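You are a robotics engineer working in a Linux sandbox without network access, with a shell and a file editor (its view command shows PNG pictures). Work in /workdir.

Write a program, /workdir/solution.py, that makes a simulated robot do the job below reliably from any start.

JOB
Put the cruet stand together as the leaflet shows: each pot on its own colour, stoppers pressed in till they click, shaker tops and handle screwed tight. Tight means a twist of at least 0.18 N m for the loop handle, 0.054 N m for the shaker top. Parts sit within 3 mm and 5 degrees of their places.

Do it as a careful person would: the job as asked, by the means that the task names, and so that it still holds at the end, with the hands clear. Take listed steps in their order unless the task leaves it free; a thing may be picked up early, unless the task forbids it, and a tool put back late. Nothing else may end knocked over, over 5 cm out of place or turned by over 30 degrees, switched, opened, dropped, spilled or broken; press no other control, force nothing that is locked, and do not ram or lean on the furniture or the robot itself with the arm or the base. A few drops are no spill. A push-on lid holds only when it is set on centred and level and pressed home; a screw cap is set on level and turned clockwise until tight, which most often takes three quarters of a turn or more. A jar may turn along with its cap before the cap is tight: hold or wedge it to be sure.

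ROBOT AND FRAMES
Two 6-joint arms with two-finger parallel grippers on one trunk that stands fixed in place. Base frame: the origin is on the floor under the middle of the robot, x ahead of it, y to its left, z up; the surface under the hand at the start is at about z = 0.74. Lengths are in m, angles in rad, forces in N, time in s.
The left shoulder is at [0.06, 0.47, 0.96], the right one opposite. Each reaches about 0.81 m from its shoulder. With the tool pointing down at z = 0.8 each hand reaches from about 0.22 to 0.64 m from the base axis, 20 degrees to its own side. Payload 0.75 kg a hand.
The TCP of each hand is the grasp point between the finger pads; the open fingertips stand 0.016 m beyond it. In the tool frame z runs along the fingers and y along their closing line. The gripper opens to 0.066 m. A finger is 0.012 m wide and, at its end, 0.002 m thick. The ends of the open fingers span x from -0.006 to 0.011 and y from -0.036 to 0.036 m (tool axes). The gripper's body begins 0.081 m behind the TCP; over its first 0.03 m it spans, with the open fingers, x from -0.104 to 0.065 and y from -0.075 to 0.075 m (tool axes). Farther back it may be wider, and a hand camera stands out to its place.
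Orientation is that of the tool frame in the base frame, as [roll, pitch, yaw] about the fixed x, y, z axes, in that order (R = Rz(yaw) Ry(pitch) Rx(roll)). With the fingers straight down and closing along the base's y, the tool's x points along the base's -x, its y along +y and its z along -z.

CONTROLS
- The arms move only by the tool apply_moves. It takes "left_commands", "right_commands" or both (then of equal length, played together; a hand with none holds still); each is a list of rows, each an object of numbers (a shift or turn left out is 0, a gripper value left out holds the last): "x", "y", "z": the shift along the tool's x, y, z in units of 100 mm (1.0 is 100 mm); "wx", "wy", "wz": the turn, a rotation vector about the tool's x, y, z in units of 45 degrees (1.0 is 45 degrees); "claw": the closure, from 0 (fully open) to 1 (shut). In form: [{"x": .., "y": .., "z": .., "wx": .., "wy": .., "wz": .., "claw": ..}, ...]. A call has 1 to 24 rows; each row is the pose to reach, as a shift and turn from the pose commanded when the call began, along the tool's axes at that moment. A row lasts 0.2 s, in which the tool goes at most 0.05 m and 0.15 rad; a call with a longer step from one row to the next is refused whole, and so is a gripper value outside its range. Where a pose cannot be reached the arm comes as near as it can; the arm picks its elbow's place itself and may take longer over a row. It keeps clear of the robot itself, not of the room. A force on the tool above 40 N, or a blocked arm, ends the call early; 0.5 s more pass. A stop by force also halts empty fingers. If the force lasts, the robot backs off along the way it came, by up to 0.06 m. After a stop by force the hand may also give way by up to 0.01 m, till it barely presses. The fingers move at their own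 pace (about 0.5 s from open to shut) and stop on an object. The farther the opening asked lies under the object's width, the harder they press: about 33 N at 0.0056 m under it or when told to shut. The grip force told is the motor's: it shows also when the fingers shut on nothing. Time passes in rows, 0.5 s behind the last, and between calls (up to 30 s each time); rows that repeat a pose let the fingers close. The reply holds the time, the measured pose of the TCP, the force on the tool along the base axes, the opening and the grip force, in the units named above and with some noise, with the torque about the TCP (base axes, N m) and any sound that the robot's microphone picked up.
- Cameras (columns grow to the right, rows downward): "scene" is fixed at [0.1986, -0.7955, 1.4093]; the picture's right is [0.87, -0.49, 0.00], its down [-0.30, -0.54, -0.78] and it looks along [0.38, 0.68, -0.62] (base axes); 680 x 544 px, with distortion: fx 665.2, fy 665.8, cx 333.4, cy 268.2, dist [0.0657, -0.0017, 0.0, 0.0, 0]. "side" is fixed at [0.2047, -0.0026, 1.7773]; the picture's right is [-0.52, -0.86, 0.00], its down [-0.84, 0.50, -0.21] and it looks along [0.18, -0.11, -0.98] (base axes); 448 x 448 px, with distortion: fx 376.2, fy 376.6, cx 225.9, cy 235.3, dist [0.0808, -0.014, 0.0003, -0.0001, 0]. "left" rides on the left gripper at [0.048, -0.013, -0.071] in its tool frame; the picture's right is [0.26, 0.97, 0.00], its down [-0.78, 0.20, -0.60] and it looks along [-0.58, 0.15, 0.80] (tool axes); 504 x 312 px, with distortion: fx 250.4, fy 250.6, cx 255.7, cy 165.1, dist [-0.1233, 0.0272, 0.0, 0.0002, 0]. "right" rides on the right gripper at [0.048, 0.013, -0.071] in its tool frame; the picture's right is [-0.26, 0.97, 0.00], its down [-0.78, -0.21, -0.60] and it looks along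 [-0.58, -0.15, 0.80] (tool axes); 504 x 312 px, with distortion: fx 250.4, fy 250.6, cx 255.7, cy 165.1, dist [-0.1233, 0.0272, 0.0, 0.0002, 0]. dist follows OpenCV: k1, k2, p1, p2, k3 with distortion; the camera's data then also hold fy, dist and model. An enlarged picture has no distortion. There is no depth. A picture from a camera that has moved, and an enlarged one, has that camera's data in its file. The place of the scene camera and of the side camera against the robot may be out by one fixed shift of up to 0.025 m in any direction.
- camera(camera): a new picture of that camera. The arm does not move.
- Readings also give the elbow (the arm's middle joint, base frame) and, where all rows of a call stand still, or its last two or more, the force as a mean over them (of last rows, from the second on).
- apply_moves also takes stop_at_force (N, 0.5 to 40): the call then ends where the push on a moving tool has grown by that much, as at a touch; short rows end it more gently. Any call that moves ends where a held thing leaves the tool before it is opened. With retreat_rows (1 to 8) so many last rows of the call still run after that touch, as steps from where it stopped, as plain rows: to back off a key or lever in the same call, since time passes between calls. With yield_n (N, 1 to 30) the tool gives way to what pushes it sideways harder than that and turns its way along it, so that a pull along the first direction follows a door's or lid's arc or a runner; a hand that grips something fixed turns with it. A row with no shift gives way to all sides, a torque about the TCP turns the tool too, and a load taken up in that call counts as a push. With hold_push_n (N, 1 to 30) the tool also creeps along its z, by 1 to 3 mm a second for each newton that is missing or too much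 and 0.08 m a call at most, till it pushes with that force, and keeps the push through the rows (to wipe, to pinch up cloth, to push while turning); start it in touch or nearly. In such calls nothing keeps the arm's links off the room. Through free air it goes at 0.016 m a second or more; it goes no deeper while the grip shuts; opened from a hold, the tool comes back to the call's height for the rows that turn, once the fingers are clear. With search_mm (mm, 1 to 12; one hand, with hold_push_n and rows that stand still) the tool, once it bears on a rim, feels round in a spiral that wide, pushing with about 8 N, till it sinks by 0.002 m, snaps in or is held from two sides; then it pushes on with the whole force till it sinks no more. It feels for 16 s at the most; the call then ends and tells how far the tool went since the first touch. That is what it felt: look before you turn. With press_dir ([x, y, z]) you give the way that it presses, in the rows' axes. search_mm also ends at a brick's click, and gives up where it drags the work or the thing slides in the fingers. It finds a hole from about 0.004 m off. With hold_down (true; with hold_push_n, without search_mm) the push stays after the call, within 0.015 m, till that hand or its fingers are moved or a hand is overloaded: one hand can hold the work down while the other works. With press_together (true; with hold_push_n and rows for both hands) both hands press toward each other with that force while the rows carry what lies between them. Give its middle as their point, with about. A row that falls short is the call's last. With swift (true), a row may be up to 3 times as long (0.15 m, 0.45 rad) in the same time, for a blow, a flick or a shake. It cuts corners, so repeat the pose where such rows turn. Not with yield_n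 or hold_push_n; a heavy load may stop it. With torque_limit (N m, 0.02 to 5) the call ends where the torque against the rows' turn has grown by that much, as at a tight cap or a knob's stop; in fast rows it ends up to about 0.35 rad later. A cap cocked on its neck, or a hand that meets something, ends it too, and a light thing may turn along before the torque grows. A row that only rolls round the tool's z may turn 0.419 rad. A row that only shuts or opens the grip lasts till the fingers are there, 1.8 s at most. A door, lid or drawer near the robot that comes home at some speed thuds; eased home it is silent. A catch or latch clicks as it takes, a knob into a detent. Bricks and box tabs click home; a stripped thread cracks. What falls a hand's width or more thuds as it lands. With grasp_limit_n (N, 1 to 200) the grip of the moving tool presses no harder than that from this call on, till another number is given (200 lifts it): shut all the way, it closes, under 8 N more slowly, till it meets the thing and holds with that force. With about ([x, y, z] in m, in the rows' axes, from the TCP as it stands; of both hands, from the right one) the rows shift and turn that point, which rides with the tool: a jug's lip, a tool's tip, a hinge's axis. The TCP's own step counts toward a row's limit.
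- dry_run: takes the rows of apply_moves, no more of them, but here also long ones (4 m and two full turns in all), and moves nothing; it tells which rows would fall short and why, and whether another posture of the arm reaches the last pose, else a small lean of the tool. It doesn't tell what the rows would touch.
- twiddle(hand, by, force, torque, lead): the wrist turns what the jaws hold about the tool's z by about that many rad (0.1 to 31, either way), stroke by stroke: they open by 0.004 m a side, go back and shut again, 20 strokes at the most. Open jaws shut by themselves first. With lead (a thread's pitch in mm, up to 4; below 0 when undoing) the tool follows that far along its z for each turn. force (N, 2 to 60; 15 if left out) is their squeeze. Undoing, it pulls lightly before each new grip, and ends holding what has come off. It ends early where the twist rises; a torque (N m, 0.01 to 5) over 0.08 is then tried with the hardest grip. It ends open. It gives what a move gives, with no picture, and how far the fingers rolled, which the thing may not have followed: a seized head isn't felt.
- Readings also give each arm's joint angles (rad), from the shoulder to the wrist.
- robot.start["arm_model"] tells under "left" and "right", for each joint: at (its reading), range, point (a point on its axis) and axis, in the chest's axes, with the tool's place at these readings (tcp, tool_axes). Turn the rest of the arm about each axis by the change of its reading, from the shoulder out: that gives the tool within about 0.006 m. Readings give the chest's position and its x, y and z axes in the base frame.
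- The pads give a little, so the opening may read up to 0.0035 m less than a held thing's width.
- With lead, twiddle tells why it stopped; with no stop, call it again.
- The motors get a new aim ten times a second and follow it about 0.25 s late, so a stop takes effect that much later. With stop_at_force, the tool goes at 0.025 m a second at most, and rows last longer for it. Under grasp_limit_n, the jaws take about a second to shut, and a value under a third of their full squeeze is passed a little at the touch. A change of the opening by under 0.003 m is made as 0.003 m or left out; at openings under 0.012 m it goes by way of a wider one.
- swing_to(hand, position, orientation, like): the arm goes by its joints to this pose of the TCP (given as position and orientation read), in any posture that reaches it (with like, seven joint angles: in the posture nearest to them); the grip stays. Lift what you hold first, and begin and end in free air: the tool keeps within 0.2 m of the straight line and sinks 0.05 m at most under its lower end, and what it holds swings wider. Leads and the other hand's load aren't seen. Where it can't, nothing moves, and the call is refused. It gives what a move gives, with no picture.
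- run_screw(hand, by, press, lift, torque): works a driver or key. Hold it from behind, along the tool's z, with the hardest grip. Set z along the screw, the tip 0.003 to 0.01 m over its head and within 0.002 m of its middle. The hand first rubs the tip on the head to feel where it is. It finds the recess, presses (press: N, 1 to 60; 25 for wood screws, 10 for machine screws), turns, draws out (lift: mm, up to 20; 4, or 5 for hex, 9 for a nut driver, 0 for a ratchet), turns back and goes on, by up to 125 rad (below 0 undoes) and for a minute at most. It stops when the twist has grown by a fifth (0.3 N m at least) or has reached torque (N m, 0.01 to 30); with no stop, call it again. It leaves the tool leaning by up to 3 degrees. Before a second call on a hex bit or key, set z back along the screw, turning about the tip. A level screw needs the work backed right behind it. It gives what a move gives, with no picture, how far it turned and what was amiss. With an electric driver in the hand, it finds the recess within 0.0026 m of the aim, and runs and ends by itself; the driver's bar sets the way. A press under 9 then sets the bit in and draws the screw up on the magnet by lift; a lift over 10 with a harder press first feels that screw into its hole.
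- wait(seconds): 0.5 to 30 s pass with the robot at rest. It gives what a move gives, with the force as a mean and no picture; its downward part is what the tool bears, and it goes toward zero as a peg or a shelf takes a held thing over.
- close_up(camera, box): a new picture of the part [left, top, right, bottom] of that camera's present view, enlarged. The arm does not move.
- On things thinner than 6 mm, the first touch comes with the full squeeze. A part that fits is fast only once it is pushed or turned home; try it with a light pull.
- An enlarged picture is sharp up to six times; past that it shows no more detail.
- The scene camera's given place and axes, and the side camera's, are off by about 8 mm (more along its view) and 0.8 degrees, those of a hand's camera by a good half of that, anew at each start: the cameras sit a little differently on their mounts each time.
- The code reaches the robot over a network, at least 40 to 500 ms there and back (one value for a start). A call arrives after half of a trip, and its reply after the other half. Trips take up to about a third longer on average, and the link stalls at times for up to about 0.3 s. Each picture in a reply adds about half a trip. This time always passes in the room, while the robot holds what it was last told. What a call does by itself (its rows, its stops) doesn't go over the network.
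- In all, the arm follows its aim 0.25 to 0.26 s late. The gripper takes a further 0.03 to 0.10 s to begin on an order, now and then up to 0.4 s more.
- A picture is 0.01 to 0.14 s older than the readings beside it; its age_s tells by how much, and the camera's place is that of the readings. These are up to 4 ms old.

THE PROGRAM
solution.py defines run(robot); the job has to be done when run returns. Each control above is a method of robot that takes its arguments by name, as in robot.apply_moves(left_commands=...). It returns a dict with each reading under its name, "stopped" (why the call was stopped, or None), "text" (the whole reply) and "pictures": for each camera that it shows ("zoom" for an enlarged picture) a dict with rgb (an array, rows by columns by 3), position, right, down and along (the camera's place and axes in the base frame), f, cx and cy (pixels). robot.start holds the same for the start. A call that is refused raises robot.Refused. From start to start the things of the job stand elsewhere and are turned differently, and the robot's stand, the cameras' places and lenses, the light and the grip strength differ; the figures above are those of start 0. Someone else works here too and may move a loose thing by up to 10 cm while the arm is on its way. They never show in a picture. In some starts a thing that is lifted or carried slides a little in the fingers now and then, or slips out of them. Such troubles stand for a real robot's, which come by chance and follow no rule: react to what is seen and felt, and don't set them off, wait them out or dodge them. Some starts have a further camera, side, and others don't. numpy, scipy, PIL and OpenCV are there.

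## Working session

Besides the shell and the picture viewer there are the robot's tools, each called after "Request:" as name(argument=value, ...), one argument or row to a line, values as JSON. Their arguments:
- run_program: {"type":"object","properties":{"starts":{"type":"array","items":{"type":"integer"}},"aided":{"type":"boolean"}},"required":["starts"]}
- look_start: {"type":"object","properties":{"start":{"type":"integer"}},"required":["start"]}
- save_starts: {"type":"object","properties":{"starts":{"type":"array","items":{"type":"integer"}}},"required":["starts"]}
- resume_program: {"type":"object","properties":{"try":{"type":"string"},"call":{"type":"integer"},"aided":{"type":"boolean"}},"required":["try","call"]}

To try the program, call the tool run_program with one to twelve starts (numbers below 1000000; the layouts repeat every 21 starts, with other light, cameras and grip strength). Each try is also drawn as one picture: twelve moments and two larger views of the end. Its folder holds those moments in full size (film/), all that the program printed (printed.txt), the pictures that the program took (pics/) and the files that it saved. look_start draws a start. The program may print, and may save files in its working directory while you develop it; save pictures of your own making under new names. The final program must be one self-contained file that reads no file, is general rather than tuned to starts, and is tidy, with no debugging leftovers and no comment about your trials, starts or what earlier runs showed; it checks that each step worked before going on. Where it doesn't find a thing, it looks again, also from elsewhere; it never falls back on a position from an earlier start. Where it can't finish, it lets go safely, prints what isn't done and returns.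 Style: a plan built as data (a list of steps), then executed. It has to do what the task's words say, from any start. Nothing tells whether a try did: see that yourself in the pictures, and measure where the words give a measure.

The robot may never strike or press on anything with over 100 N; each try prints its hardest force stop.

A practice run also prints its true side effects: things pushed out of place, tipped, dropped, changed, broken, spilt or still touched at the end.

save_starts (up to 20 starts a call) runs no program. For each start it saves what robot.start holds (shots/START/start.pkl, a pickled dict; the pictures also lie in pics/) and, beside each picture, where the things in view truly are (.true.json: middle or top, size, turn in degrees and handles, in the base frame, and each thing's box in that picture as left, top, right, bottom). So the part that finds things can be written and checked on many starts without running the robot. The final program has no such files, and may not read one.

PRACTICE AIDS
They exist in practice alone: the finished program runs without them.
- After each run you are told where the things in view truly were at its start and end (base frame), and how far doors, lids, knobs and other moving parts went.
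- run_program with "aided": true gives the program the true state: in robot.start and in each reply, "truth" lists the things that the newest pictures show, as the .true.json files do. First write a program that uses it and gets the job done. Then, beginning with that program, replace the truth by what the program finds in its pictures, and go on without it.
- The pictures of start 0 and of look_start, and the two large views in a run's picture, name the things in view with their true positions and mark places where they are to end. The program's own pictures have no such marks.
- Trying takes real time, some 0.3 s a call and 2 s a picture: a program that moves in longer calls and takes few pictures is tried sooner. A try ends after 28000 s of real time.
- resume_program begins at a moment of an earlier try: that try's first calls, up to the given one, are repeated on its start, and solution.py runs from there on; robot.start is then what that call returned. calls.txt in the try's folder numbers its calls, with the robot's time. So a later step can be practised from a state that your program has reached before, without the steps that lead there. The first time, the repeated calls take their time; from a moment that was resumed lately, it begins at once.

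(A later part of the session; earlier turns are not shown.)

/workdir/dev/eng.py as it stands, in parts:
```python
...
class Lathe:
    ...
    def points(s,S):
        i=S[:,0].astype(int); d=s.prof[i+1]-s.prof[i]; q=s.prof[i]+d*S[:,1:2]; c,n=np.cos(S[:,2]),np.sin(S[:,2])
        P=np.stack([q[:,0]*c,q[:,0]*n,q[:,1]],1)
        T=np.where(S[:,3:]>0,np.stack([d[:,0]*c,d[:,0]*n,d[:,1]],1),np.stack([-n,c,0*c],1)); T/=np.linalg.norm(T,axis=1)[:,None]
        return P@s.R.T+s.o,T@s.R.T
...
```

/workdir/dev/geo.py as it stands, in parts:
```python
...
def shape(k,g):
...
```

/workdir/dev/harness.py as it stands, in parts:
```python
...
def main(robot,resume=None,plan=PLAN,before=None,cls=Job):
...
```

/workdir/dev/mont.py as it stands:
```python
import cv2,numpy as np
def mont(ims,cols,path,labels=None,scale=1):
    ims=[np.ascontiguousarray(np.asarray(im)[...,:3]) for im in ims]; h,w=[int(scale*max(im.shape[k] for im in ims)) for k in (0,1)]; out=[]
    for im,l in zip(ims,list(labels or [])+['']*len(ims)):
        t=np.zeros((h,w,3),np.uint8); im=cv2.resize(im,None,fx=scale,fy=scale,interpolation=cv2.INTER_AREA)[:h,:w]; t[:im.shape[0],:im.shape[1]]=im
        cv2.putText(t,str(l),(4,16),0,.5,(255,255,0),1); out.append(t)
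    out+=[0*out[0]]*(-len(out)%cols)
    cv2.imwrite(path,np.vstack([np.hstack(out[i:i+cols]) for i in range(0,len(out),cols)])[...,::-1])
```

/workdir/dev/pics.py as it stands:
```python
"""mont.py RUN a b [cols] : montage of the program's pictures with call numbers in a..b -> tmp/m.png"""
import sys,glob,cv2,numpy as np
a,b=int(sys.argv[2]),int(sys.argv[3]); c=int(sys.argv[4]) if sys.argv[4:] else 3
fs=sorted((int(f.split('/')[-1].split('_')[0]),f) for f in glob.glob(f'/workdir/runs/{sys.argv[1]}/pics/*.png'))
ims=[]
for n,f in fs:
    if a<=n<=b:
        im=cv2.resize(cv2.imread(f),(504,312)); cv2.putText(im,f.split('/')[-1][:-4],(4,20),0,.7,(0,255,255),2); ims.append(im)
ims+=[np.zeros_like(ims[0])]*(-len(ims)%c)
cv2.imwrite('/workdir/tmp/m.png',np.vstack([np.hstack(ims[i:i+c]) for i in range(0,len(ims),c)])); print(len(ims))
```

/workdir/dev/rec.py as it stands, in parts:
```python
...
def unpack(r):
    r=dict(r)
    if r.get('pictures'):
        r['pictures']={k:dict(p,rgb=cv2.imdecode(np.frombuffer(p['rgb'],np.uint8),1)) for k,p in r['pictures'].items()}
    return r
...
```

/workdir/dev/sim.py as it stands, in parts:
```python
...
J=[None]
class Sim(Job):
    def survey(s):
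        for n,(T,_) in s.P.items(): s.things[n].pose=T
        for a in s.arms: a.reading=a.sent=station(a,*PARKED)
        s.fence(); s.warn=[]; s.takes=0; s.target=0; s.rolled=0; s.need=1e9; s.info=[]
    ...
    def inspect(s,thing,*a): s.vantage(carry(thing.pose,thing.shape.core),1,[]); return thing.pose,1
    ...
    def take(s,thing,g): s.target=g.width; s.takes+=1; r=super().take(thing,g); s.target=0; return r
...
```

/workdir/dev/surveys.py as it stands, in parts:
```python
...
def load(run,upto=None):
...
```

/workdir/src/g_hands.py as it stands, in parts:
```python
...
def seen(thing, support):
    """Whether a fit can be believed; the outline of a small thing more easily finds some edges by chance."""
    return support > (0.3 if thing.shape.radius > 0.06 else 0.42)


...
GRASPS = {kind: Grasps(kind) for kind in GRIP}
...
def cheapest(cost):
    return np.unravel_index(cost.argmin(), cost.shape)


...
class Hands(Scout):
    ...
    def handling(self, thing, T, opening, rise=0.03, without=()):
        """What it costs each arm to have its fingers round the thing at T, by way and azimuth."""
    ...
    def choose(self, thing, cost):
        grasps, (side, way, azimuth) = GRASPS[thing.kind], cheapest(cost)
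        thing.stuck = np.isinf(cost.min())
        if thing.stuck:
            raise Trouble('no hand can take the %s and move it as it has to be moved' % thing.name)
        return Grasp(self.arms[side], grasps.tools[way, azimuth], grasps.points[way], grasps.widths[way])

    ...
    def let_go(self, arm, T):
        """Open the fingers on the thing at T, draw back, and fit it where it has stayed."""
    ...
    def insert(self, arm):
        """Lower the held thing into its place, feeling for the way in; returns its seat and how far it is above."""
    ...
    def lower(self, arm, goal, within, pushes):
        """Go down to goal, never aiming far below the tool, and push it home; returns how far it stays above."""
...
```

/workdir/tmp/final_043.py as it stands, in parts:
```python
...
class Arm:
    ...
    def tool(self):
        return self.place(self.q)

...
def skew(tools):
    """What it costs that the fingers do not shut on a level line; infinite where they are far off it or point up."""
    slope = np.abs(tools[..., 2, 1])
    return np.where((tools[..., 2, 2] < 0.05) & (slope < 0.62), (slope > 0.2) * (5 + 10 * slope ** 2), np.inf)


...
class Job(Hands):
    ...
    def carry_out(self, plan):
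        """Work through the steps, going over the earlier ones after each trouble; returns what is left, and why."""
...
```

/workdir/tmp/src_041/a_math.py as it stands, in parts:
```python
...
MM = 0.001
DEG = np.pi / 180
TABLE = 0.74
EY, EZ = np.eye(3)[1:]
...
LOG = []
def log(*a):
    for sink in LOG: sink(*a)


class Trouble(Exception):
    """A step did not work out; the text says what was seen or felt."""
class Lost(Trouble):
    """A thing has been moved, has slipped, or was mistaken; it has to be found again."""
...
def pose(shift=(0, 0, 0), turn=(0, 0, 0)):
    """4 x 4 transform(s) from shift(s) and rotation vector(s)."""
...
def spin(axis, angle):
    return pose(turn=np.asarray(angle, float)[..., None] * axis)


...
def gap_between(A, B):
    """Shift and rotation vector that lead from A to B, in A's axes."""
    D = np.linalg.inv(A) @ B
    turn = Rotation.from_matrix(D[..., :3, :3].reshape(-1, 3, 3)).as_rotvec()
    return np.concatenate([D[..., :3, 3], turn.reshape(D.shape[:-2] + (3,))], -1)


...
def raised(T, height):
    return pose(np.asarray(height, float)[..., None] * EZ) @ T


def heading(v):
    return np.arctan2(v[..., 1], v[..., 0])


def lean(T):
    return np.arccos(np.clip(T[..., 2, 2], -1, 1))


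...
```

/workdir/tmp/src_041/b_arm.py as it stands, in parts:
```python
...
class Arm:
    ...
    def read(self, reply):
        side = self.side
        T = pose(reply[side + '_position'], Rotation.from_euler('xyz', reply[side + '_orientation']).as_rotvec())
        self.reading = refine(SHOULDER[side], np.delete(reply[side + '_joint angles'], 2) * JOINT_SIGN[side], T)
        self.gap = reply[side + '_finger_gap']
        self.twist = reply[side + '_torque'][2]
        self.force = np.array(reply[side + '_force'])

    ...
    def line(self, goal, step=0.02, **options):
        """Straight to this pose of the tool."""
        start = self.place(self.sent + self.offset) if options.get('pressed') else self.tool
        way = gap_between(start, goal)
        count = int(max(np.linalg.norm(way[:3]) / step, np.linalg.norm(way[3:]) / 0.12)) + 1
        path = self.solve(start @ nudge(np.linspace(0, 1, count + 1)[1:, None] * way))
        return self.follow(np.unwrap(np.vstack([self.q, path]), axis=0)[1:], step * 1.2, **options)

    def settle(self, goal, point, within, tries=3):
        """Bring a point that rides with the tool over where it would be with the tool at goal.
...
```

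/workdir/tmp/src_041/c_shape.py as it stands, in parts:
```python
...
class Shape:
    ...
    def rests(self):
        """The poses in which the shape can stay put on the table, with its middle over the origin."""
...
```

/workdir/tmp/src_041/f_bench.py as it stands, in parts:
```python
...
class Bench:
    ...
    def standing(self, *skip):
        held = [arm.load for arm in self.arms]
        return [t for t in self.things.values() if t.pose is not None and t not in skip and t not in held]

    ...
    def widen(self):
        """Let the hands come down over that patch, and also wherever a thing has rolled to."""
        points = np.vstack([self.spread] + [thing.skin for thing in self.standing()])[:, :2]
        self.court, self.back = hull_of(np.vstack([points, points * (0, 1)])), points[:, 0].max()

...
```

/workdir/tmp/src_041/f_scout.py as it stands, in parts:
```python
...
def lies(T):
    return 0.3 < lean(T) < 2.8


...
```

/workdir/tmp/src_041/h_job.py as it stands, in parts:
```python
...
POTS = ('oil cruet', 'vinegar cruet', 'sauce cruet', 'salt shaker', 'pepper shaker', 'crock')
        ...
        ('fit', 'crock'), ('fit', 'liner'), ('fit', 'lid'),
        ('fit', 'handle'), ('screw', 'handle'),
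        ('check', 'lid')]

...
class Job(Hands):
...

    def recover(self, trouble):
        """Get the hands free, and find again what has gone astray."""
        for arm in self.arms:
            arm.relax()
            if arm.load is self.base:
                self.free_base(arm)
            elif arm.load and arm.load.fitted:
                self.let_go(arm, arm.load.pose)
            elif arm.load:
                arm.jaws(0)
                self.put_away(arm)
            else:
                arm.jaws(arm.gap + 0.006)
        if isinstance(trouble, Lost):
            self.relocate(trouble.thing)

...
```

```bash
cd /workdir; cat dev/ed.py dev/build.py dev/sim.py dev/simall.sh; grep -h "STATE\|== check\|== screw handle" runs/039_start22[678]/log.txt; ls runs/039_start226/state_* | tr '\n' ' '; sed -n 1,400p src/b_arm.py | sed -n 60,193p
```

```text
def sub(path, old, new):
    s=open(path).read(); assert s.count(old)==1,(path,old,s.count(old)); open(path,'w').write(s.replace(old,new))
def between(path, a, b, new):
    s=open(path).read(); assert s.count(a)==1,(path,a,s.count(a)); i=s.index(a); j=s.index(b,i) if b else len(s); open(path,'w').write(s[:i]+new+s[j:])
A,B,C,D,E,F,S,G,H=('/workdir/src/%s.py'%n for n in 'a_math b_arm c_shape d_view e_plan f_bench f_scout g_hands h_job'.split())
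"""build.py [dev] : write solution.py"""
import sys,glob,re
if sys.argv[1:]==['dev']:
    open('/workdir/solution.py','w').write("import sys; sys.path[:0]=['/workdir/dev']\nimport harness\ndef run(robot): harness.main(robot)\n"); sys.exit()
out=[]
for f in sorted(glob.glob('/workdir/src/*.py')):
    s=open(f).read()
    s=re.sub(r'LOG = \[\]\n\n\ndef log\(\*a\):\n.*\n','',s)
    keep=[l for l in s.split('\n') if not re.match(r'from [a-z]_\w+ import \*',l) and not l.strip().startswith('log(') and not l.rstrip().endswith('# dev')]
    out.append('\n'.join(keep).strip('\n'))
s='\n\n\n'.join(out)+'\n'
s=re.sub(r'\n{4,}','\n\n\n',s); s=re.sub(r'\n{3,}(?= +(def|@))','\n\n',s)
open(sys.argv[1] if sys.argv[1:] else '/workdir/solution.py','w').write(s); print(len(s.split('\n')),'lines')
"""kinematic dry run of the whole plan on the detected layouts"""
import sys; sys.path[:0]=['/workdir/src','/workdir/dev']
from h_job import *; import pickle,rec,dv,time,types
np.set_printoptions(precision=2,suppress=True,linewidth=220)
def follow(self,path,*a,**k):
    path=np.reshape(path,(-1,6)); self.reading=self.sent=path[-1]-self.offset
    m=np.minimum(path-JOINT_LOW,JOINT_HIGH-path).min()
    if m<-.12 or path[:,2].min()<.3: log('   !! limit',path[np.minimum(path-JOINT_LOW,JOINT_HIGH-path).min(1).argmin()]/DEG); J[0].warn.append('limit')
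Arm.follow=follow
def jaws(self,gap,**k):
    self.gap=min(gap,OPEN)
    if gap==0 and J[0].target: self.gap=J[0].target
Arm.jaws=jaws; Arm.relax=lambda s:None
def press(s,goal,n): s.force=np.array([0,0,n]); s.snaps+=n>15
Arm.press=press
def roll(s,a,p): s.reading=s.sent=s.reading+a*np.eye(6)[5]; J[0].rolled+=max(a,0); s.twist=.5 if J[0].rolled>J[0].need else 0
Arm.roll=roll
J=[None]
class Sim(Job):
    def survey(s):
        for n,(T,_) in s.P.items(): s.things[n].pose=T
        for a in s.arms: a.reading=a.sent=station(a,*PARKED)
        s.fence(); s.warn=[]; s.takes=0; s.target=0; s.rolled=0; s.need=1e9; s.info=[]
    def measure(s,arm,thing,*a): return types.SimpleNamespace(pose=thing.pose,support=1,share=1)
    def review(s,*a): pass
    def in_hand(s,arm): arm.load.pose=arm.tool@arm.hold
    def inspect(s,thing,*a): s.vantage(carry(thing.pose,thing.shape.core),1,[]); return thing.pose,1
    def facing(s,g): s.vantage(s.vantage(carry(g.pose,g.shape.core),1,[]) and carry(g.pose,g.shape.core),1,[]); return g.pose
    def find_base(s): s.vantage(s.base.skin,1,[]); s.base.pose=s.base.pose@spin(EZ,s.dice.uniform(-.6,.6))
    def take(s,thing,g): s.target=g.width; s.takes+=1; r=super().take(thing,g); s.target=0; return r
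    def set_down(s,arm,stop): s.info.append(arm.load.name.replace(' ','_')); super().set_down(arm,stop)
    def drag(s,g): s.info.append('DRAG%.0f'%(100*np.linalg.norm(g-s.base.pose[:3,3]))); super().drag(g)
    def screw(s,t): s.target=THREADS[t.kind].width; s.rolled=0; s.need=(1.5 if t.kind=='top' else 4)*2*np.pi; super().screw(t); s.target=0
    def sweep(s,*a): r=super().sweep(*a); s.info.append('%.0f'%(np.ptp(r[1][:,5])/DEG)); return r
    def recover(s,t):
        if t: s.warn.append(str(t))
        super().recover(t)
def sim(n,seed=0):
    f=open(f'/workdir/tmp/sim_{n}.txt','w'); LOG[:]=[lambda *a:print(*a,file=f,flush=True)]
    R=type('R',(),dict(start=rec.unpack(rec.read(dv.RUNS[n])[0][2]),Refused=KeyError)); b=J[0]=Sim(R); b.P=pickle.load(open(f'/workdir/tmp/det_{n}.pkl','rb')); b.dice=np.random.default_rng(seed)
    t0=time.time(); left,why=b.carry_out(PLAN); b.withdraw()
    print(n,'%.0fs'%(time.time()-t0),'takes',b.takes,b.base.pose[:2,3],*b.info,b.warn or '',('FAIL',left[0]) if left else '',flush=True); return b
if __name__=='__main__':
    for n in sys.argv[1:]: sim(int(n))
export OMP_NUM_THREADS=1; (python3 dev/sim.py 21 22 23 24 25 26 27 28 29 30 31 > tmp/o1.txt 2>&1 & python3 dev/sim.py 32 33 34 35 36 37 38 39 40 41 > tmp/o2.txt 2>&1; wait); cat tmp/o1.txt tmp/o2.txt | cut -c1-330
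[999 1259] == screw handle
[1178 1474] == check lid
[981 1630] == screw handle
[1154 1907] == check lid
[978 1646] == screw handle
[1156 1925] == check lid
runs/039_start226/state_104.pkl runs/039_start226/state_1178.pkl runs/039_start226/state_175.pkl runs/039_start226/state_206.pkl runs/039_start226/state_260.pkl runs/039_start226/state_266.pkl runs/039_start226/state_298.pkl runs/039_start226/state_341.pkl runs/039_start226/state_380.pkl runs/039_start226/state_419.pkl runs/039_start226/state_432.pkl runs/039_start226/state_462.pkl runs/039_start226/state_471.pkl runs/039_start226/state_501.pkl runs/039_start226/state_512.pkl runs/039_start226/state_548.pkl runs/039_start226/state_578.pkl runs/039_start226/state_605.pkl runs/039_start226/state_717.pkl runs/039_start226/state_748.pkl runs/039_start226/state_852.pkl runs/039_start226/state_883.pkl runs/039_start226/state_941.pkl runs/039_start226/state_969.pkl runs/039_start226/state_999.pkl         return self.reading + self.offset

    @property
    def tool(self):
        return self.place(self.q)

    def place(self, q):
        return forward(self.shoulder, q)[0]

    def solve(self, T):
        return inverse(self.shoulder, T)

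    def aim(self, q, slack):
        """The command under which the joints come to rest at the reading q."""
        wrist, tip = np.linalg.norm(forward(np.zeros(3), q)[2][4:, :2], axis=1)
        droop = 2.16 * wrist + 0.8 * tip - 0.28
        sag = np.array([0, droop, 0.58, 0, 1.5 * (tip - wrist), 0])
        play = np.array([0.27, 0.18 + 0.48 * droop, 0.38, 0.1, 0.06, 0.22])
        return q + (play * slack - sag) * DEG

    def call(self, name, **arguments):
        reply = getattr(self.robot, name)(**arguments)
        self.read(reply)
        self.snaps += 'snap' in str(reply.get('heard'))
        log('    STOPPED', self.side, reply['stopped'], self.force) if reply['stopped'] else None
        log('    HEARD', reply.get('heard')) if reply.get('heard') else None
        if reply['stopped']:
            self.sent, self.slack, self.trim = self.reading, np.zeros(6), np.zeros(6)
        if self.load and self.gap < self.grasp.width - 5 * MM:
            thing, self.load = self.load, None
            thing.pose = self.tool @ self.hold
            raise Lost(thing)
        return reply

    def follow(self, path, step=0.04, claw=None, rest=0, pressed=False, strain=None, **options):
        """Go through these joint angles; returns why the robot stopped early, if it did.

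        A pressed arm is held back by something, so its command is not where its readings suggest."""
        q, slack, legs = self.sent if pressed else self.reading, self.slack, []
        last = first = self.aim(q, slack)
        for goal in np.reshape(path, (-1, 6)) - self.offset:
            way = goal - q if strain is None else strain
            slack = np.where(np.abs(way) > 0.04 * DEG, np.sign(way), slack)
            line = self.place(np.linspace(q, goal, 9))
            pace = np.linalg.norm(gap_between(line[:-1], line[1:]).reshape(-1, 2, 3), axis=2).max(0) * 8
            for between in np.linspace(q, goal, int(max(pace[0] / step, pace[1] / 0.135)) + 2)[1:]:
                command = self.aim(between, slack)
                hop = np.linalg.norm(gap_between(*self.place([last, command])).reshape(2, 3), axis=1)
                legs += [(c, slack) for c in np.linspace(last, command, int(max(hop / (0.049, 0.148))) + 2)[1:]]
                last = command
            q = goal
        legs, self.sent = legs + legs[-1:] * rest, q
        while legs:
            batch, legs = legs[:24], legs[24:]
            moves = gap_between(self.place(first), self.place([c for c, _ in batch]))
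            first, self.slack = batch[-1]
            stopped = self.rows(moves, claw, **options)
            if stopped:
                return stopped
        return None

    def rows(self, moves, claw=None, **options):
        scaled = np.reshape(moves, (-1, 6)) / np.repeat([0.1, np.pi / 4], 3)
        rows = [dict(zip(('x', 'y', 'z', 'wx', 'wy', 'wz'), map(float, row))) for row in scaled]
        if claw is not None:
            rows = [dict(row, claw=float(claw)) for row in rows]
        return self.call('apply_moves', **{self.side + '_commands': rows}, **options)['stopped']

    def line(self, goal, step=0.02, **options):
        """Straight to this pose of the tool."""
        start = self.place(self.sent + self.offset) if options.get('pressed') else self.tool
        way = gap_between(start, goal)
        count = int(max(np.linalg.norm(way[:3]) / step, np.linalg.norm(way[3:]) / 0.12)) + 1
        path = self.solve(start @ nudge(np.linspace(0, 1, count + 1)[1:, None] * way))
        return self.follow(np.unwrap(np.vstack([self.q, path]), axis=0)[1:], step * 1.2, **options)

    def settle(self, goal, point, within, tries=3):
        """Bring a point that rides with the tool over where it would be with the tool at goal.

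        The big joints have much play, so the last millimetres are made up without turning them back."""
        point = np.append(point, 1)
        for _ in range(tries):
            now = self.tool
            miss, turn = ((goal - now) @ point)[:3], now[:3, :3] @ gap_between(now, goal)[3:]
            if np.linalg.norm(miss * (1, 1, 0.6)) > 3.5 * MM or np.linalg.norm(turn) > 1.6 * DEG:
                self.line(goal)
            elif np.linalg.norm(miss[:2]) > within:
                _, axes, points = forward(self.shoulder, self.q)
                weights = 1 / np.r_[np.array([0.3, 0.3, 2]) * MM, [0.8 * DEG] * 3]
                J = np.hstack([np.cross(axes, (now @ point)[:3] - points), axes]) * weights
                for _ in range(3):
                    change = np.linalg.solve(J @ J.T + np.eye(6) / (1.2 * DEG) ** 2, J @ (np.r_[miss, turn] * weights))
                    J[:3] *= (change * self.slack >= 0)[:3, None]
                self.follow(self.q + 0.75 * change)
            else:
                break
        return ((goal - self.tool) @ point)[:3]

    def lift(self, height, step=0.02, **options):
        return self.line(raised(self.tool, height), step, **options)

    def roll(self, angle, pace, **options):
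        """Turn the last joint alone; what the arm presses with stays on."""
        moves = np.linspace(0, angle, int(abs(angle) / pace) + 2)[1:, None] * np.eye(6)[5]
        stopped = self.rows(moves, **options)
        self.sent = np.append(self.sent[:5], self.reading[5])
        return stopped

    def idle_twist(self):
        """What the wrist's own friction reads as when it turns clockwise in free air."""
        twists = []
        for _ in range(5):
            self.roll(5 * DEG, 0.1)
            twists.append(self.twist)
        return np.median(twists[1:])

    def press(self, goal, newtons):
        """Bear straight down with about this force, keeping the tool over goal and turned like it."""
        now = self.tool
        level = self.q + wrap(self.solve(raised(goal, now[2, 3] - goal[2, 3])) - self.q)
        _, axes, points = forward(self.shoulder, self.q)
        strain = GIVE * (np.cross(axes, now[:3, 3] - points) @ (-newtons * EZ))
        self.trim += 0.6 * (level - self.q)
        return self.follow(level + strain + self.trim, 0.006, pressed=True, strain=strain)

    def relax(self):
        """Stop pressing: bring the command back to where the arm is."""
        way = gap_between(*self.place([self.aim(self.sent, self.slack), self.aim(self.reading, 0)]))
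        self.sent, self.slack, self.trim = self.reading, np.zeros(6), np.zeros(6)
        count = int(max(np.linalg.norm(way.reshape(2, 3), axis=1) / (0.045, 0.14))) + 1
        self.rows(np.linspace(0, 1, count + 1)[1:, None] * way)

    def jaws(self, gap, **options):
        self.rows(np.zeros(6), np.clip(1 - gap / 0.066, 0, 1), **options)
```

```bash
cd /workdir; rm -rf tmp/src_043; cp -r src tmp/src_043; python3 - <<'E'
import sys; sys.path.insert(0,'dev'); from ed import *
sub(H,"""        ('fit', 'handle'), ('screw', 'handle'),
        ('check', 'lid')]""","""        ('fit', 'handle'), ('screw', 'handle'),
        *[('straighten', name) for name in POTS], ('check', 'lid')]""")
sub(H,"""    def recover(self, trouble):
        \"\"\"Get the hands free""","""    def straighten(self, pot):
        \"\"\"See that a pot has not been knocked onto the rim of its well, and set it right if it has.\"\"\"
        alarms = 0
        while alarms < 4:
            T, support = self.inspect(pot)
            if not seen(pot, support) or lean(T) > 20 * DEG:
                raise Lost(pot)
            if lean(T) < 3.8 * DEG:
                return
            alarms += 1
            if alarms % 2 == 0:
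                self.reseat(pot, T)
        raise Trouble('the %s leans' % pot.name)

    def reseat(self, pot, T):
        \"\"\"Lift a pot that leans at T a little, by the part that is fast on it, and let it down upright.\"\"\"
        part = next((thing for thing in self.standing() if thing.host is pot and thing.fast), pot)
        home, part.pose = part.pose, T @ np.linalg.inv(pot.pose) @ part.pose
        try:
            grasp = self.choose(part, self.handling(part, part.pose, 0.008) + GRASPS[part.kind].awkward)
            if self.take(part, grasp):
                arm, upright = grasp.arm, home @ spin(EZ, gap_between(home, part.pose)[5])
                goal = upright @ np.linalg.inv(arm.hold)
                arm.line(raised(goal, 6 * MM), step=0.003)
                arm.settle(raised(goal, 6 * MM), (np.linalg.inv(goal) @ pot.seat)[:3, 3], MM)
                self.lower(arm, goal, 2 * MM, (5,))
                self.let_go(arm, upright)
        finally:
            part.pose = home

    def recover(self, trouble):
        \"\"\"Get the hands free""")
E
cat > tmp/t260.py <<'E'
import sys; sys.path[:0]=['/workdir/src','/workdir/dev']
from sim import *
import sim as S
n=21+260%21
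R=type('R',(),dict(start=rec.unpack(rec.read(dv.RUNS[n])[0][2]),Refused=KeyError)); b=J[0]=Sim(R); b.P=pickle.load(open(f'/workdir/tmp/det_{n}.pkl','rb'))
b.survey()
for t in b.standing(): print(t.name,t.middle*1e3)
print('back',b.back)
E
python3 tmp/t260.py; python3 dev/pics.py 044_start260 300 460 4
```

```text
base [585.58   0.67 776.59]
collar [ 397.13 -167.32  754.93]
gallery [558.33 220.65 750.28]
oil cruet [353.48 -31.65 793.95]
vinegar cruet [ 719.95 -309.17  793.98]
sauce cruet [ 638.91 -159.01  794.12]
oil stopper [395.76 323.88 749.77]
vinegar stopper [431.94 321.85 749.98]
sauce stopper [381.96  64.31 752.03]
salt shaker [ 472.57 -182.36  770.46]
pepper shaker [ 574.04 -196.8   770.69]
first top [ 337.05 -312.4   749.97]
second top [317.73 192.53 750.28]
crock [ 402.65 -229.85  765.91]
liner [ 327.93 -131.09  765.34]
lid [ 545.59 -315.29  753.7 ]
handle [301.01 111.31 747.62]
rest [402.35 175.96 759.59]
back 0.7410524645500774
24
```

View /workdir/runs/044_start260/film.png

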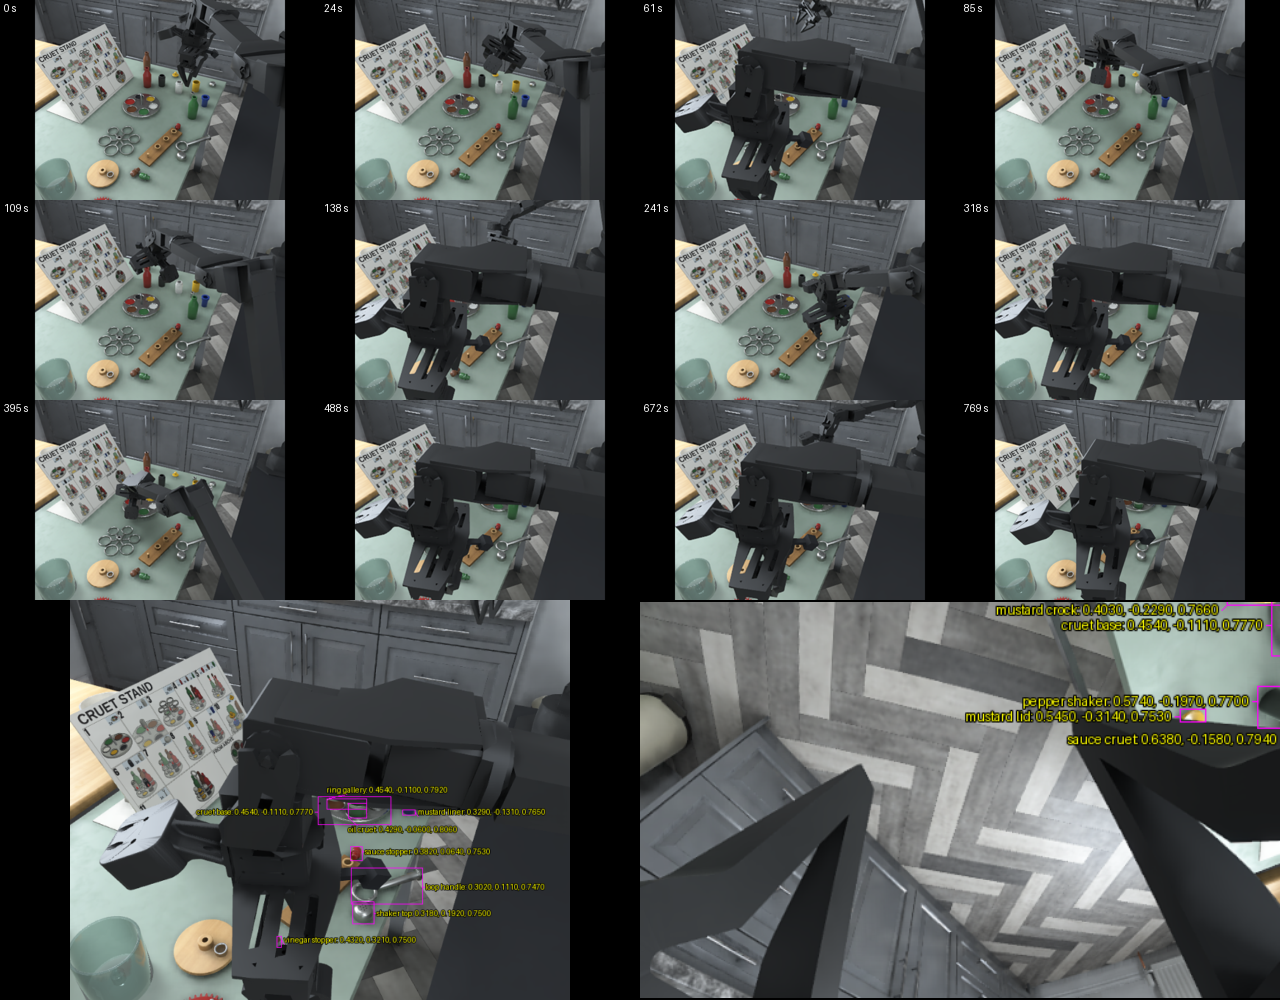

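```bash
cd /workdir; cat >> tmp/t260.py <<'E'
import g_hands as G
LOG[:]=[lambda *a:print('   ',*a)] if sys.argv[1:] else []
b.base.pose=pose((.454,-.111,TABLE),EZ*heading(b.base.pose[:3,0]))
for n in ('collar','gallery','oil cruet'): t=b.things[n]; t.pose=t.seat; t.fitted=True
c=b.things['vinegar cruet']; rest=[r for r in c.shape.rests() if lies(r)][0]
print([round(lean(r)/DEG) for r in c.shape.rests()])
def skew2(tools,lim=.9):
    slope = np.abs(tools[..., 2, 1])
    return np.where((tools[..., 2, 2] < 0.05) & (slope < lim), (slope > 0.2) * (5 + 10 * slope ** 2), np.inf)
old=G.skew
for name,f in (('old',old),('new',skew2)):
  G.skew=f
  for xy in ((.729,-.201),(.70,-.1),(.72,0),(.76,-.25)):
    row=[]
    for yaw in range(15,360,30):
        c.pose=pose((*xy,TABLE),EZ*yaw*DEG)@rest; b.widen()
        cost=b.handling(c,c.pose,.008); k=cheapest(cost); T=c.pose@GRASPS['cruet'].tools[k[1:]]
        row.append('%4.0f/%2.0f/%3.0f'%(cost.min(),np.arcsin(abs(T[2,1]))/DEG,GRASPS['cruet'].points[k[1]][2]*1e3) if np.isfinite(cost.min()) else '     -     ')
    print(name,xy,*row)
E
python3 tmp/t260.py | tail -9; sed -n 55,94p src/a_math.py; grep -n "def tool_pose" -A12 src/a_math.py
```

```text
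[0, 90, 180]
old (0.729, -0.201)    7/20/ 25    1/10/ 25    9/20/ 25      -           -        10/30/100    2/10/100    1/10/100    8/20/100      -           -           -     
old (0.7, -0.1)      -           -           -           -           -         9/20/100      -           -           -           -           -           -     
old (0.72, 0)      -           -           -           -           -           -           -           -           -           -           -           -     
old (0.76, -0.25)    1/ 0/ 25    2/10/ 25   10/30/ 25      -           -         2/10/100    1/10/100    1/10/100    9/30/100      -           -         3/10/ 25
new (0.729, -0.201)    7/20/ 25    1/10/ 25    9/20/ 25   11/40/ 25   12/40/ 25   10/30/100    2/10/100    1/10/100    8/20/100   11/40/100   12/40/ 60   11/40/ 25
new (0.7, -0.1)      -           -           -           -           -         9/20/100      -           -           -           -           -           -     
new (0.72, 0)      -           -           -           -           -           -           -           -           -           -           -           -     
new (0.76, -0.25)    1/ 0/ 25    2/10/ 25   10/30/ 25   14/50/100   11/40/100    2/10/100    1/10/100    1/10/100    9/30/100   13/50/100   11/40/ 25    3/10/ 25
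    """4 x 4 transform(s) from shift(s) and rotation vector(s)."""
    shift, turn = np.broadcast_arrays(np.asarray(shift, float), np.asarray(turn, float))
    T = np.zeros(shift.shape[:-1] + (4, 4))
    T[..., :3, :3] = Rotation.from_rotvec(np.array(turn).reshape(-1, 3)).as_matrix().reshape(T[..., :3, :3].shape)
    T[..., :3, 3] = shift
    T[..., 3, 3] = 1
    return T


def spin(axis, angle):
    return pose(turn=np.asarray(angle, float)[..., None] * axis)


def nudge(six):
    return pose(six[..., :3], six[..., 3:])


def gap_between(A, B):
    """Shift and rotation vector that lead from A to B, in A's axes."""
    D = np.linalg.inv(A) @ B
    turn = Rotation.from_matrix(D[..., :3, :3].reshape(-1, 3, 3)).as_rotvec()
    return np.concatenate([D[..., :3, 3], turn.reshape(D.shape[:-2] + (3,))], -1)


def carry(T, points):
    return points @ np.swapaxes(T[..., :3, :3], -1, -2) + T[..., None, :3, 3]


def raised(T, height):
    return pose(np.asarray(height, float)[..., None] * EZ) @ T


def heading(v):
    return np.arctan2(v[..., 1], v[..., 0])


def lean(T):
    return np.arccos(np.clip(T[..., 2, 2], -1, 1))


107:def tool_pose(point, azimuth, tilt=0.0, roll=0.0):
108-    """Fingers down, swung by tilt toward azimuth; with no roll the camera is on the trailing side."""
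109-    return pose(point) @ spin(EZ, azimuth) @ spin(EY, np.pi - np.asarray(tilt)) @ spin(EZ, roll)
110-
111-
112-# ---------------------------------------------------------------- kinematics
113-
114-SHOULDER = {'left': np.array([0.06, 0.47, 0.96]), 'right': np.array([0.06, -0.47, 0.96])}
115-JOINT_SIGN = {'left': np.array([-1, 1, 1, -1, 1, -1]), 'right': np.ones(6)}
116-UPPER_ARM, ELBOW_CRANK, FOREARM, HAND = 0.30585, 0.19595, 0.3, 0.1997
117-JOINT_LOW = np.array([-2.0, -1.6, 0.2, -2.8, -1.7, -2.82])
118-JOINT_HIGH = np.array([2.0, 1.22, 2.55, 2.8, 2.05, 2.82])
119-
```

```bash
cd /workdir; python3 - <<'E'
import sys; sys.path.insert(0,'dev'); from ed import *
sub(G,"(slope < 0.62)","(slope < 0.8)")
E
cat > tmp/t260b.py <<'E'
import sys; sys.path[:0]=['/workdir/src','/workdir/dev']
from sim import *
n=21+260%21
for xy,yaw in (((.729,-.201),105),((.729,-.201),285),((.729,-.201),315),((.76,-.25),105)):
    R=type('R',(),dict(start=rec.unpack(rec.read(dv.RUNS[n])[0][2]),Refused=KeyError)); b=J[0]=Sim(R); b.P=pickle.load(open(f'/workdir/tmp/det_{n}.pkl','rb'))
    b.survey(); b.surveyed=True
    LOG[:]=[lambda *a:print('   ',*a) if a[0] in('plan','take','  staged') else 0]
    b.base.pose=pose((.454,-.111,TABLE),EZ*heading(b.base.pose[:3,0]))
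    for k in ('collar','gallery','oil cruet'): t=b.things[k]; t.pose=t.seat; t.fitted=True
    b.things['salt shaker'].pose=pose((.45,-.27,TABLE))
    c=b.things['vinegar cruet']; rest=[r for r in c.shape.rests() if lies(r)][0]
    c.pose=pose((*xy,TABLE),EZ*yaw*DEG)@rest; b.widen()
    print(xy,yaw,b.carry_out([('fit','vinegar cruet')]),b.warn,b.info)
E
python3 tmp/t260b.py 2>&1 | cut -c1-220
cat > solution.py <<'E'
import sys; sys.path[:0]=['/workdir/dev']
import harness
from harness import *
class T(Job):
    def look(s,_):
        for name in POTS: s.inspect(s.things[name])
    def knock(s,pot):
        if getattr(pot,'knocked',0): return
        pot.knocked=1
        part=next((t for t in s.standing() if t.host is pot and t.fast),pot); home=part.pose
        g=s.choose(part,s.handling(part,part.pose,.008)+GRASPS[part.kind].awkward); arm=g.arm
        if s.take(part,g):
            a=s.dice.uniform(0,7); piv=pose(pot.pose[:3,3]+.034*EZ)
            arm.line(raised(arm.tool,.008),step=.003)
            goal=piv@pose(turn=np.array([np.cos(a),np.sin(a),0])*9*DEG)@np.linalg.inv(piv)@part.pose@np.linalg.inv(arm.hold)
            arm.line(raised(goal,.008),step=.003); arm.settle(raised(goal,.008),.01*EZ,MM)
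            arm.line(raised(goal,.001),step=.003)
            log('KNOCKED',pot.name); s.let_go(arm,arm.tool@arm.hold)
        part.pose=home
def run(robot):
    def before(job): job.__class__=T; job.shunned=[]
    plan=[('look','base')]+[(a,n) for n in ('pepper shaker','crock','oil cruet','salt shaker') for a in('knock','straighten')]+[('straighten',n) for n in POTS]+[('check','lid')]
    harness.main(robot,resume=('039',1178),plan=plan,before=before)
E
```

```text
    plan vinegar cruet direct inf pick 11.1 put 0.1
    take vinegar cruet right miss [-0. -0. -0.] gap 42.0 of 54 at [ 1.2 -0.  15.5] tilt 100 q [17. 66. 44. 17. 31. 76.] [ 1.4 -0.2 -0.3]
    plan vinegar cruet direct 1.3 pick 0.1 put 0.1
    take vinegar cruet left miss [-0.  0. -0.] gap 22.0 of 38 at [ 1.2 -0.   9. ] tilt 50 q [-45.  42.  96. -67.  36.  95.] [ 0.6 -0.2  0.2]
(0.729, -0.201) 105 ([], None) [] ['vinegar_cruet']
    plan vinegar cruet direct 15.0 pick 11.2 put 0.1
    take vinegar cruet right miss [ 0.  0. -0.] gap 22.0 of 38 at [1.2 0.  9. ] tilt 80 q [  16.   68.   41.   18.   32. -105.] [ 1.4 -0.2 -0.3]
(0.729, -0.201) 285 ([], None) [] []
    plan vinegar cruet direct inf pick 11.8 put 0.1
    take vinegar cruet right miss [ 0. -0.  0.] gap 22.0 of 34 at [1.2 0.  9. ] tilt 110 q [18. 69. 46.  5. 13. 68.] [ 1.4 -0.2 -0.3]
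    plan vinegar cruet direct 1.3 pick 0.1 put 0.1
    take vinegar cruet left miss [0. 0. 0.] gap 22.0 of 38 at [ 1.2 -0.   9. ] tilt 50 q [-45.  42.  96. -67.  36.  95.] [ 0.6 -0.2  0.2]
(0.729, -0.201) 315 ([], None) [] ['vinegar_cruet']
    plan vinegar cruet direct inf pick 13.9 put 0.1
    take vinegar cruet right miss [0. 0. 0.] gap 22.0 of 34 at [1.2 0.  9. ] tilt 100 q [19. 69. 44. 23. 18. 70.] [ 1.4 -0.2 -0.3]
    plan vinegar cruet direct 1.0 pick 0.2 put 0.1
    take vinegar cruet right miss [ 0. -0.  0.] gap 22.0 of 38 at [ 1.2 -0.   9. ] tilt 50 q [ 71.  46.  87. -60.  40. 121.] [ 1.4 -0.2 -0.3]
(0.76, -0.25) 105 ([], None) [] ['vinegar_cruet']
```

```bash
cd /workdir; (nohup bash dev/simall.sh > tmp/simall.out 2>&1 &) ; sleep 1; echo started
```

```text
started
```

Request:
resume_program(
  try="039_start226",
  call=1178,
)

```text
start 226: the program ran to its end; ended at 2447 s after 503 calls; force stops 0; side effects: none; picture: runs/046_start226/film.png
truly, at the start (base frame, m): cruet base middle [0.604, 0.118, 0.777], turned 88.0 degrees; spacer collar middle [0.407, 0.144, 0.755], turned 105.0 degrees; ring gallery middle [0.619, 0.351, 0.75], turned -91.0 degrees; oil cruet middle [0.409, -0.101, 0.794], turned -56.0 degrees; vinegar cruet middle [0.582, -0.16, 0.794], turned -157.0 degrees; sauce cruet middle [0.486, -0.046, 0.794], turned -142.0 degrees; salt shaker middle [0.336, -0.004, 0.77], turned -29.0 degrees; mustard crock middle [0.425, 0.027, 0.766], turned -29.0 degrees; mustard liner middle [0.655, -0.099, 0.765], turned 27.0 degrees; mustard lid middle [0.276, 0.122, 0.753], turned 80.0 degrees; pepper shaker middle [0.385, -0.177, 0.77], turned -155.0 degrees; loop handle middle [0.299, 0.355, 0.748],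 turned 151.0 degrees; oil stopper middle [0.451, 0.127, 0.75], turned 164.0 degrees; vinegar stopper middle [0.466, 0.307, 0.75], turned 115.0 degrees; sauce stopper middle [0.396, 0.325, 0.75], turned 159.0 degrees; shaker top middle [0.305, -0.072, 0.75], turned -120.0 degrees
truly, at the end (base frame, m): cruet base middle [0.504, 0.197, 0.777], turned 130.0 degrees; spacer collar middle [0.505, 0.197, 0.767], turned 75.0 degrees; ring gallery middle [0.504, 0.196, 0.792], turned 130.0 degrees; oil cruet middle [0.515, 0.142, 0.806], turned 29.0 degrees; vinegar cruet middle [0.461, 0.161, 0.806], turned -103.0 degrees; sauce cruet middle [0.452, 0.216, 0.806], turned 146.0 degrees; salt shaker middle [0.556, 0.178, 0.782], turned -108.0 degrees; mustard crock middle [0.548, 0.233, 0.778], turned -7.0 degrees; mustard liner middle [0.547, 0.232, 0.787], turned 150.0 degrees; mustard lid middle [0.548, 0.232, 0.819], turned 94.0 degrees; pepper shaker middle [0.495, 0.252, 0.785], turned 163.0 degrees; loop handle middle [0.504, 0.197, 0.874], turned -24.0 degrees; oil stopper middle [0.515, 0.142, 0.867], turned 13.0 degrees; vinegar stopper middle [0.461, 0.161, 0.867], turned -161.0 degrees; sauce stopper middle [0.452, 0.216, 0.867], turned 74.0 degrees; shaker top middle [0.496, 0.257, 0.816], turned 28.0 degrees
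At "knock pepper shaker": Can't pickle <class '<run_path>.T'>: import of module '<run_path>' failed.
At "straighten pepper shaker": Can't pickle <class '<run_path>.T'>: import of module '<run_path>' failed.
At "straighten pepper shaker": the pepper shaker is not where it was expected.
At "straighten pepper shaker": the pepper shaker is not where it was expected.
At "straighten pepper shaker": the pepper shaker is not where it was expected.
At "straighten pepper shaker": the pepper shaker is not where it was expected.
At "straighten pepper shaker": the pepper shaker is not where it was expected.
At "straighten pepper shaker": the pepper shaker is not where it was expected.
LEFT ('straighten', 'pepper shaker') because the pepper shaker is not where it was expected calls 1681 clock 2447 real 1000 cpu 157 rss 378
```

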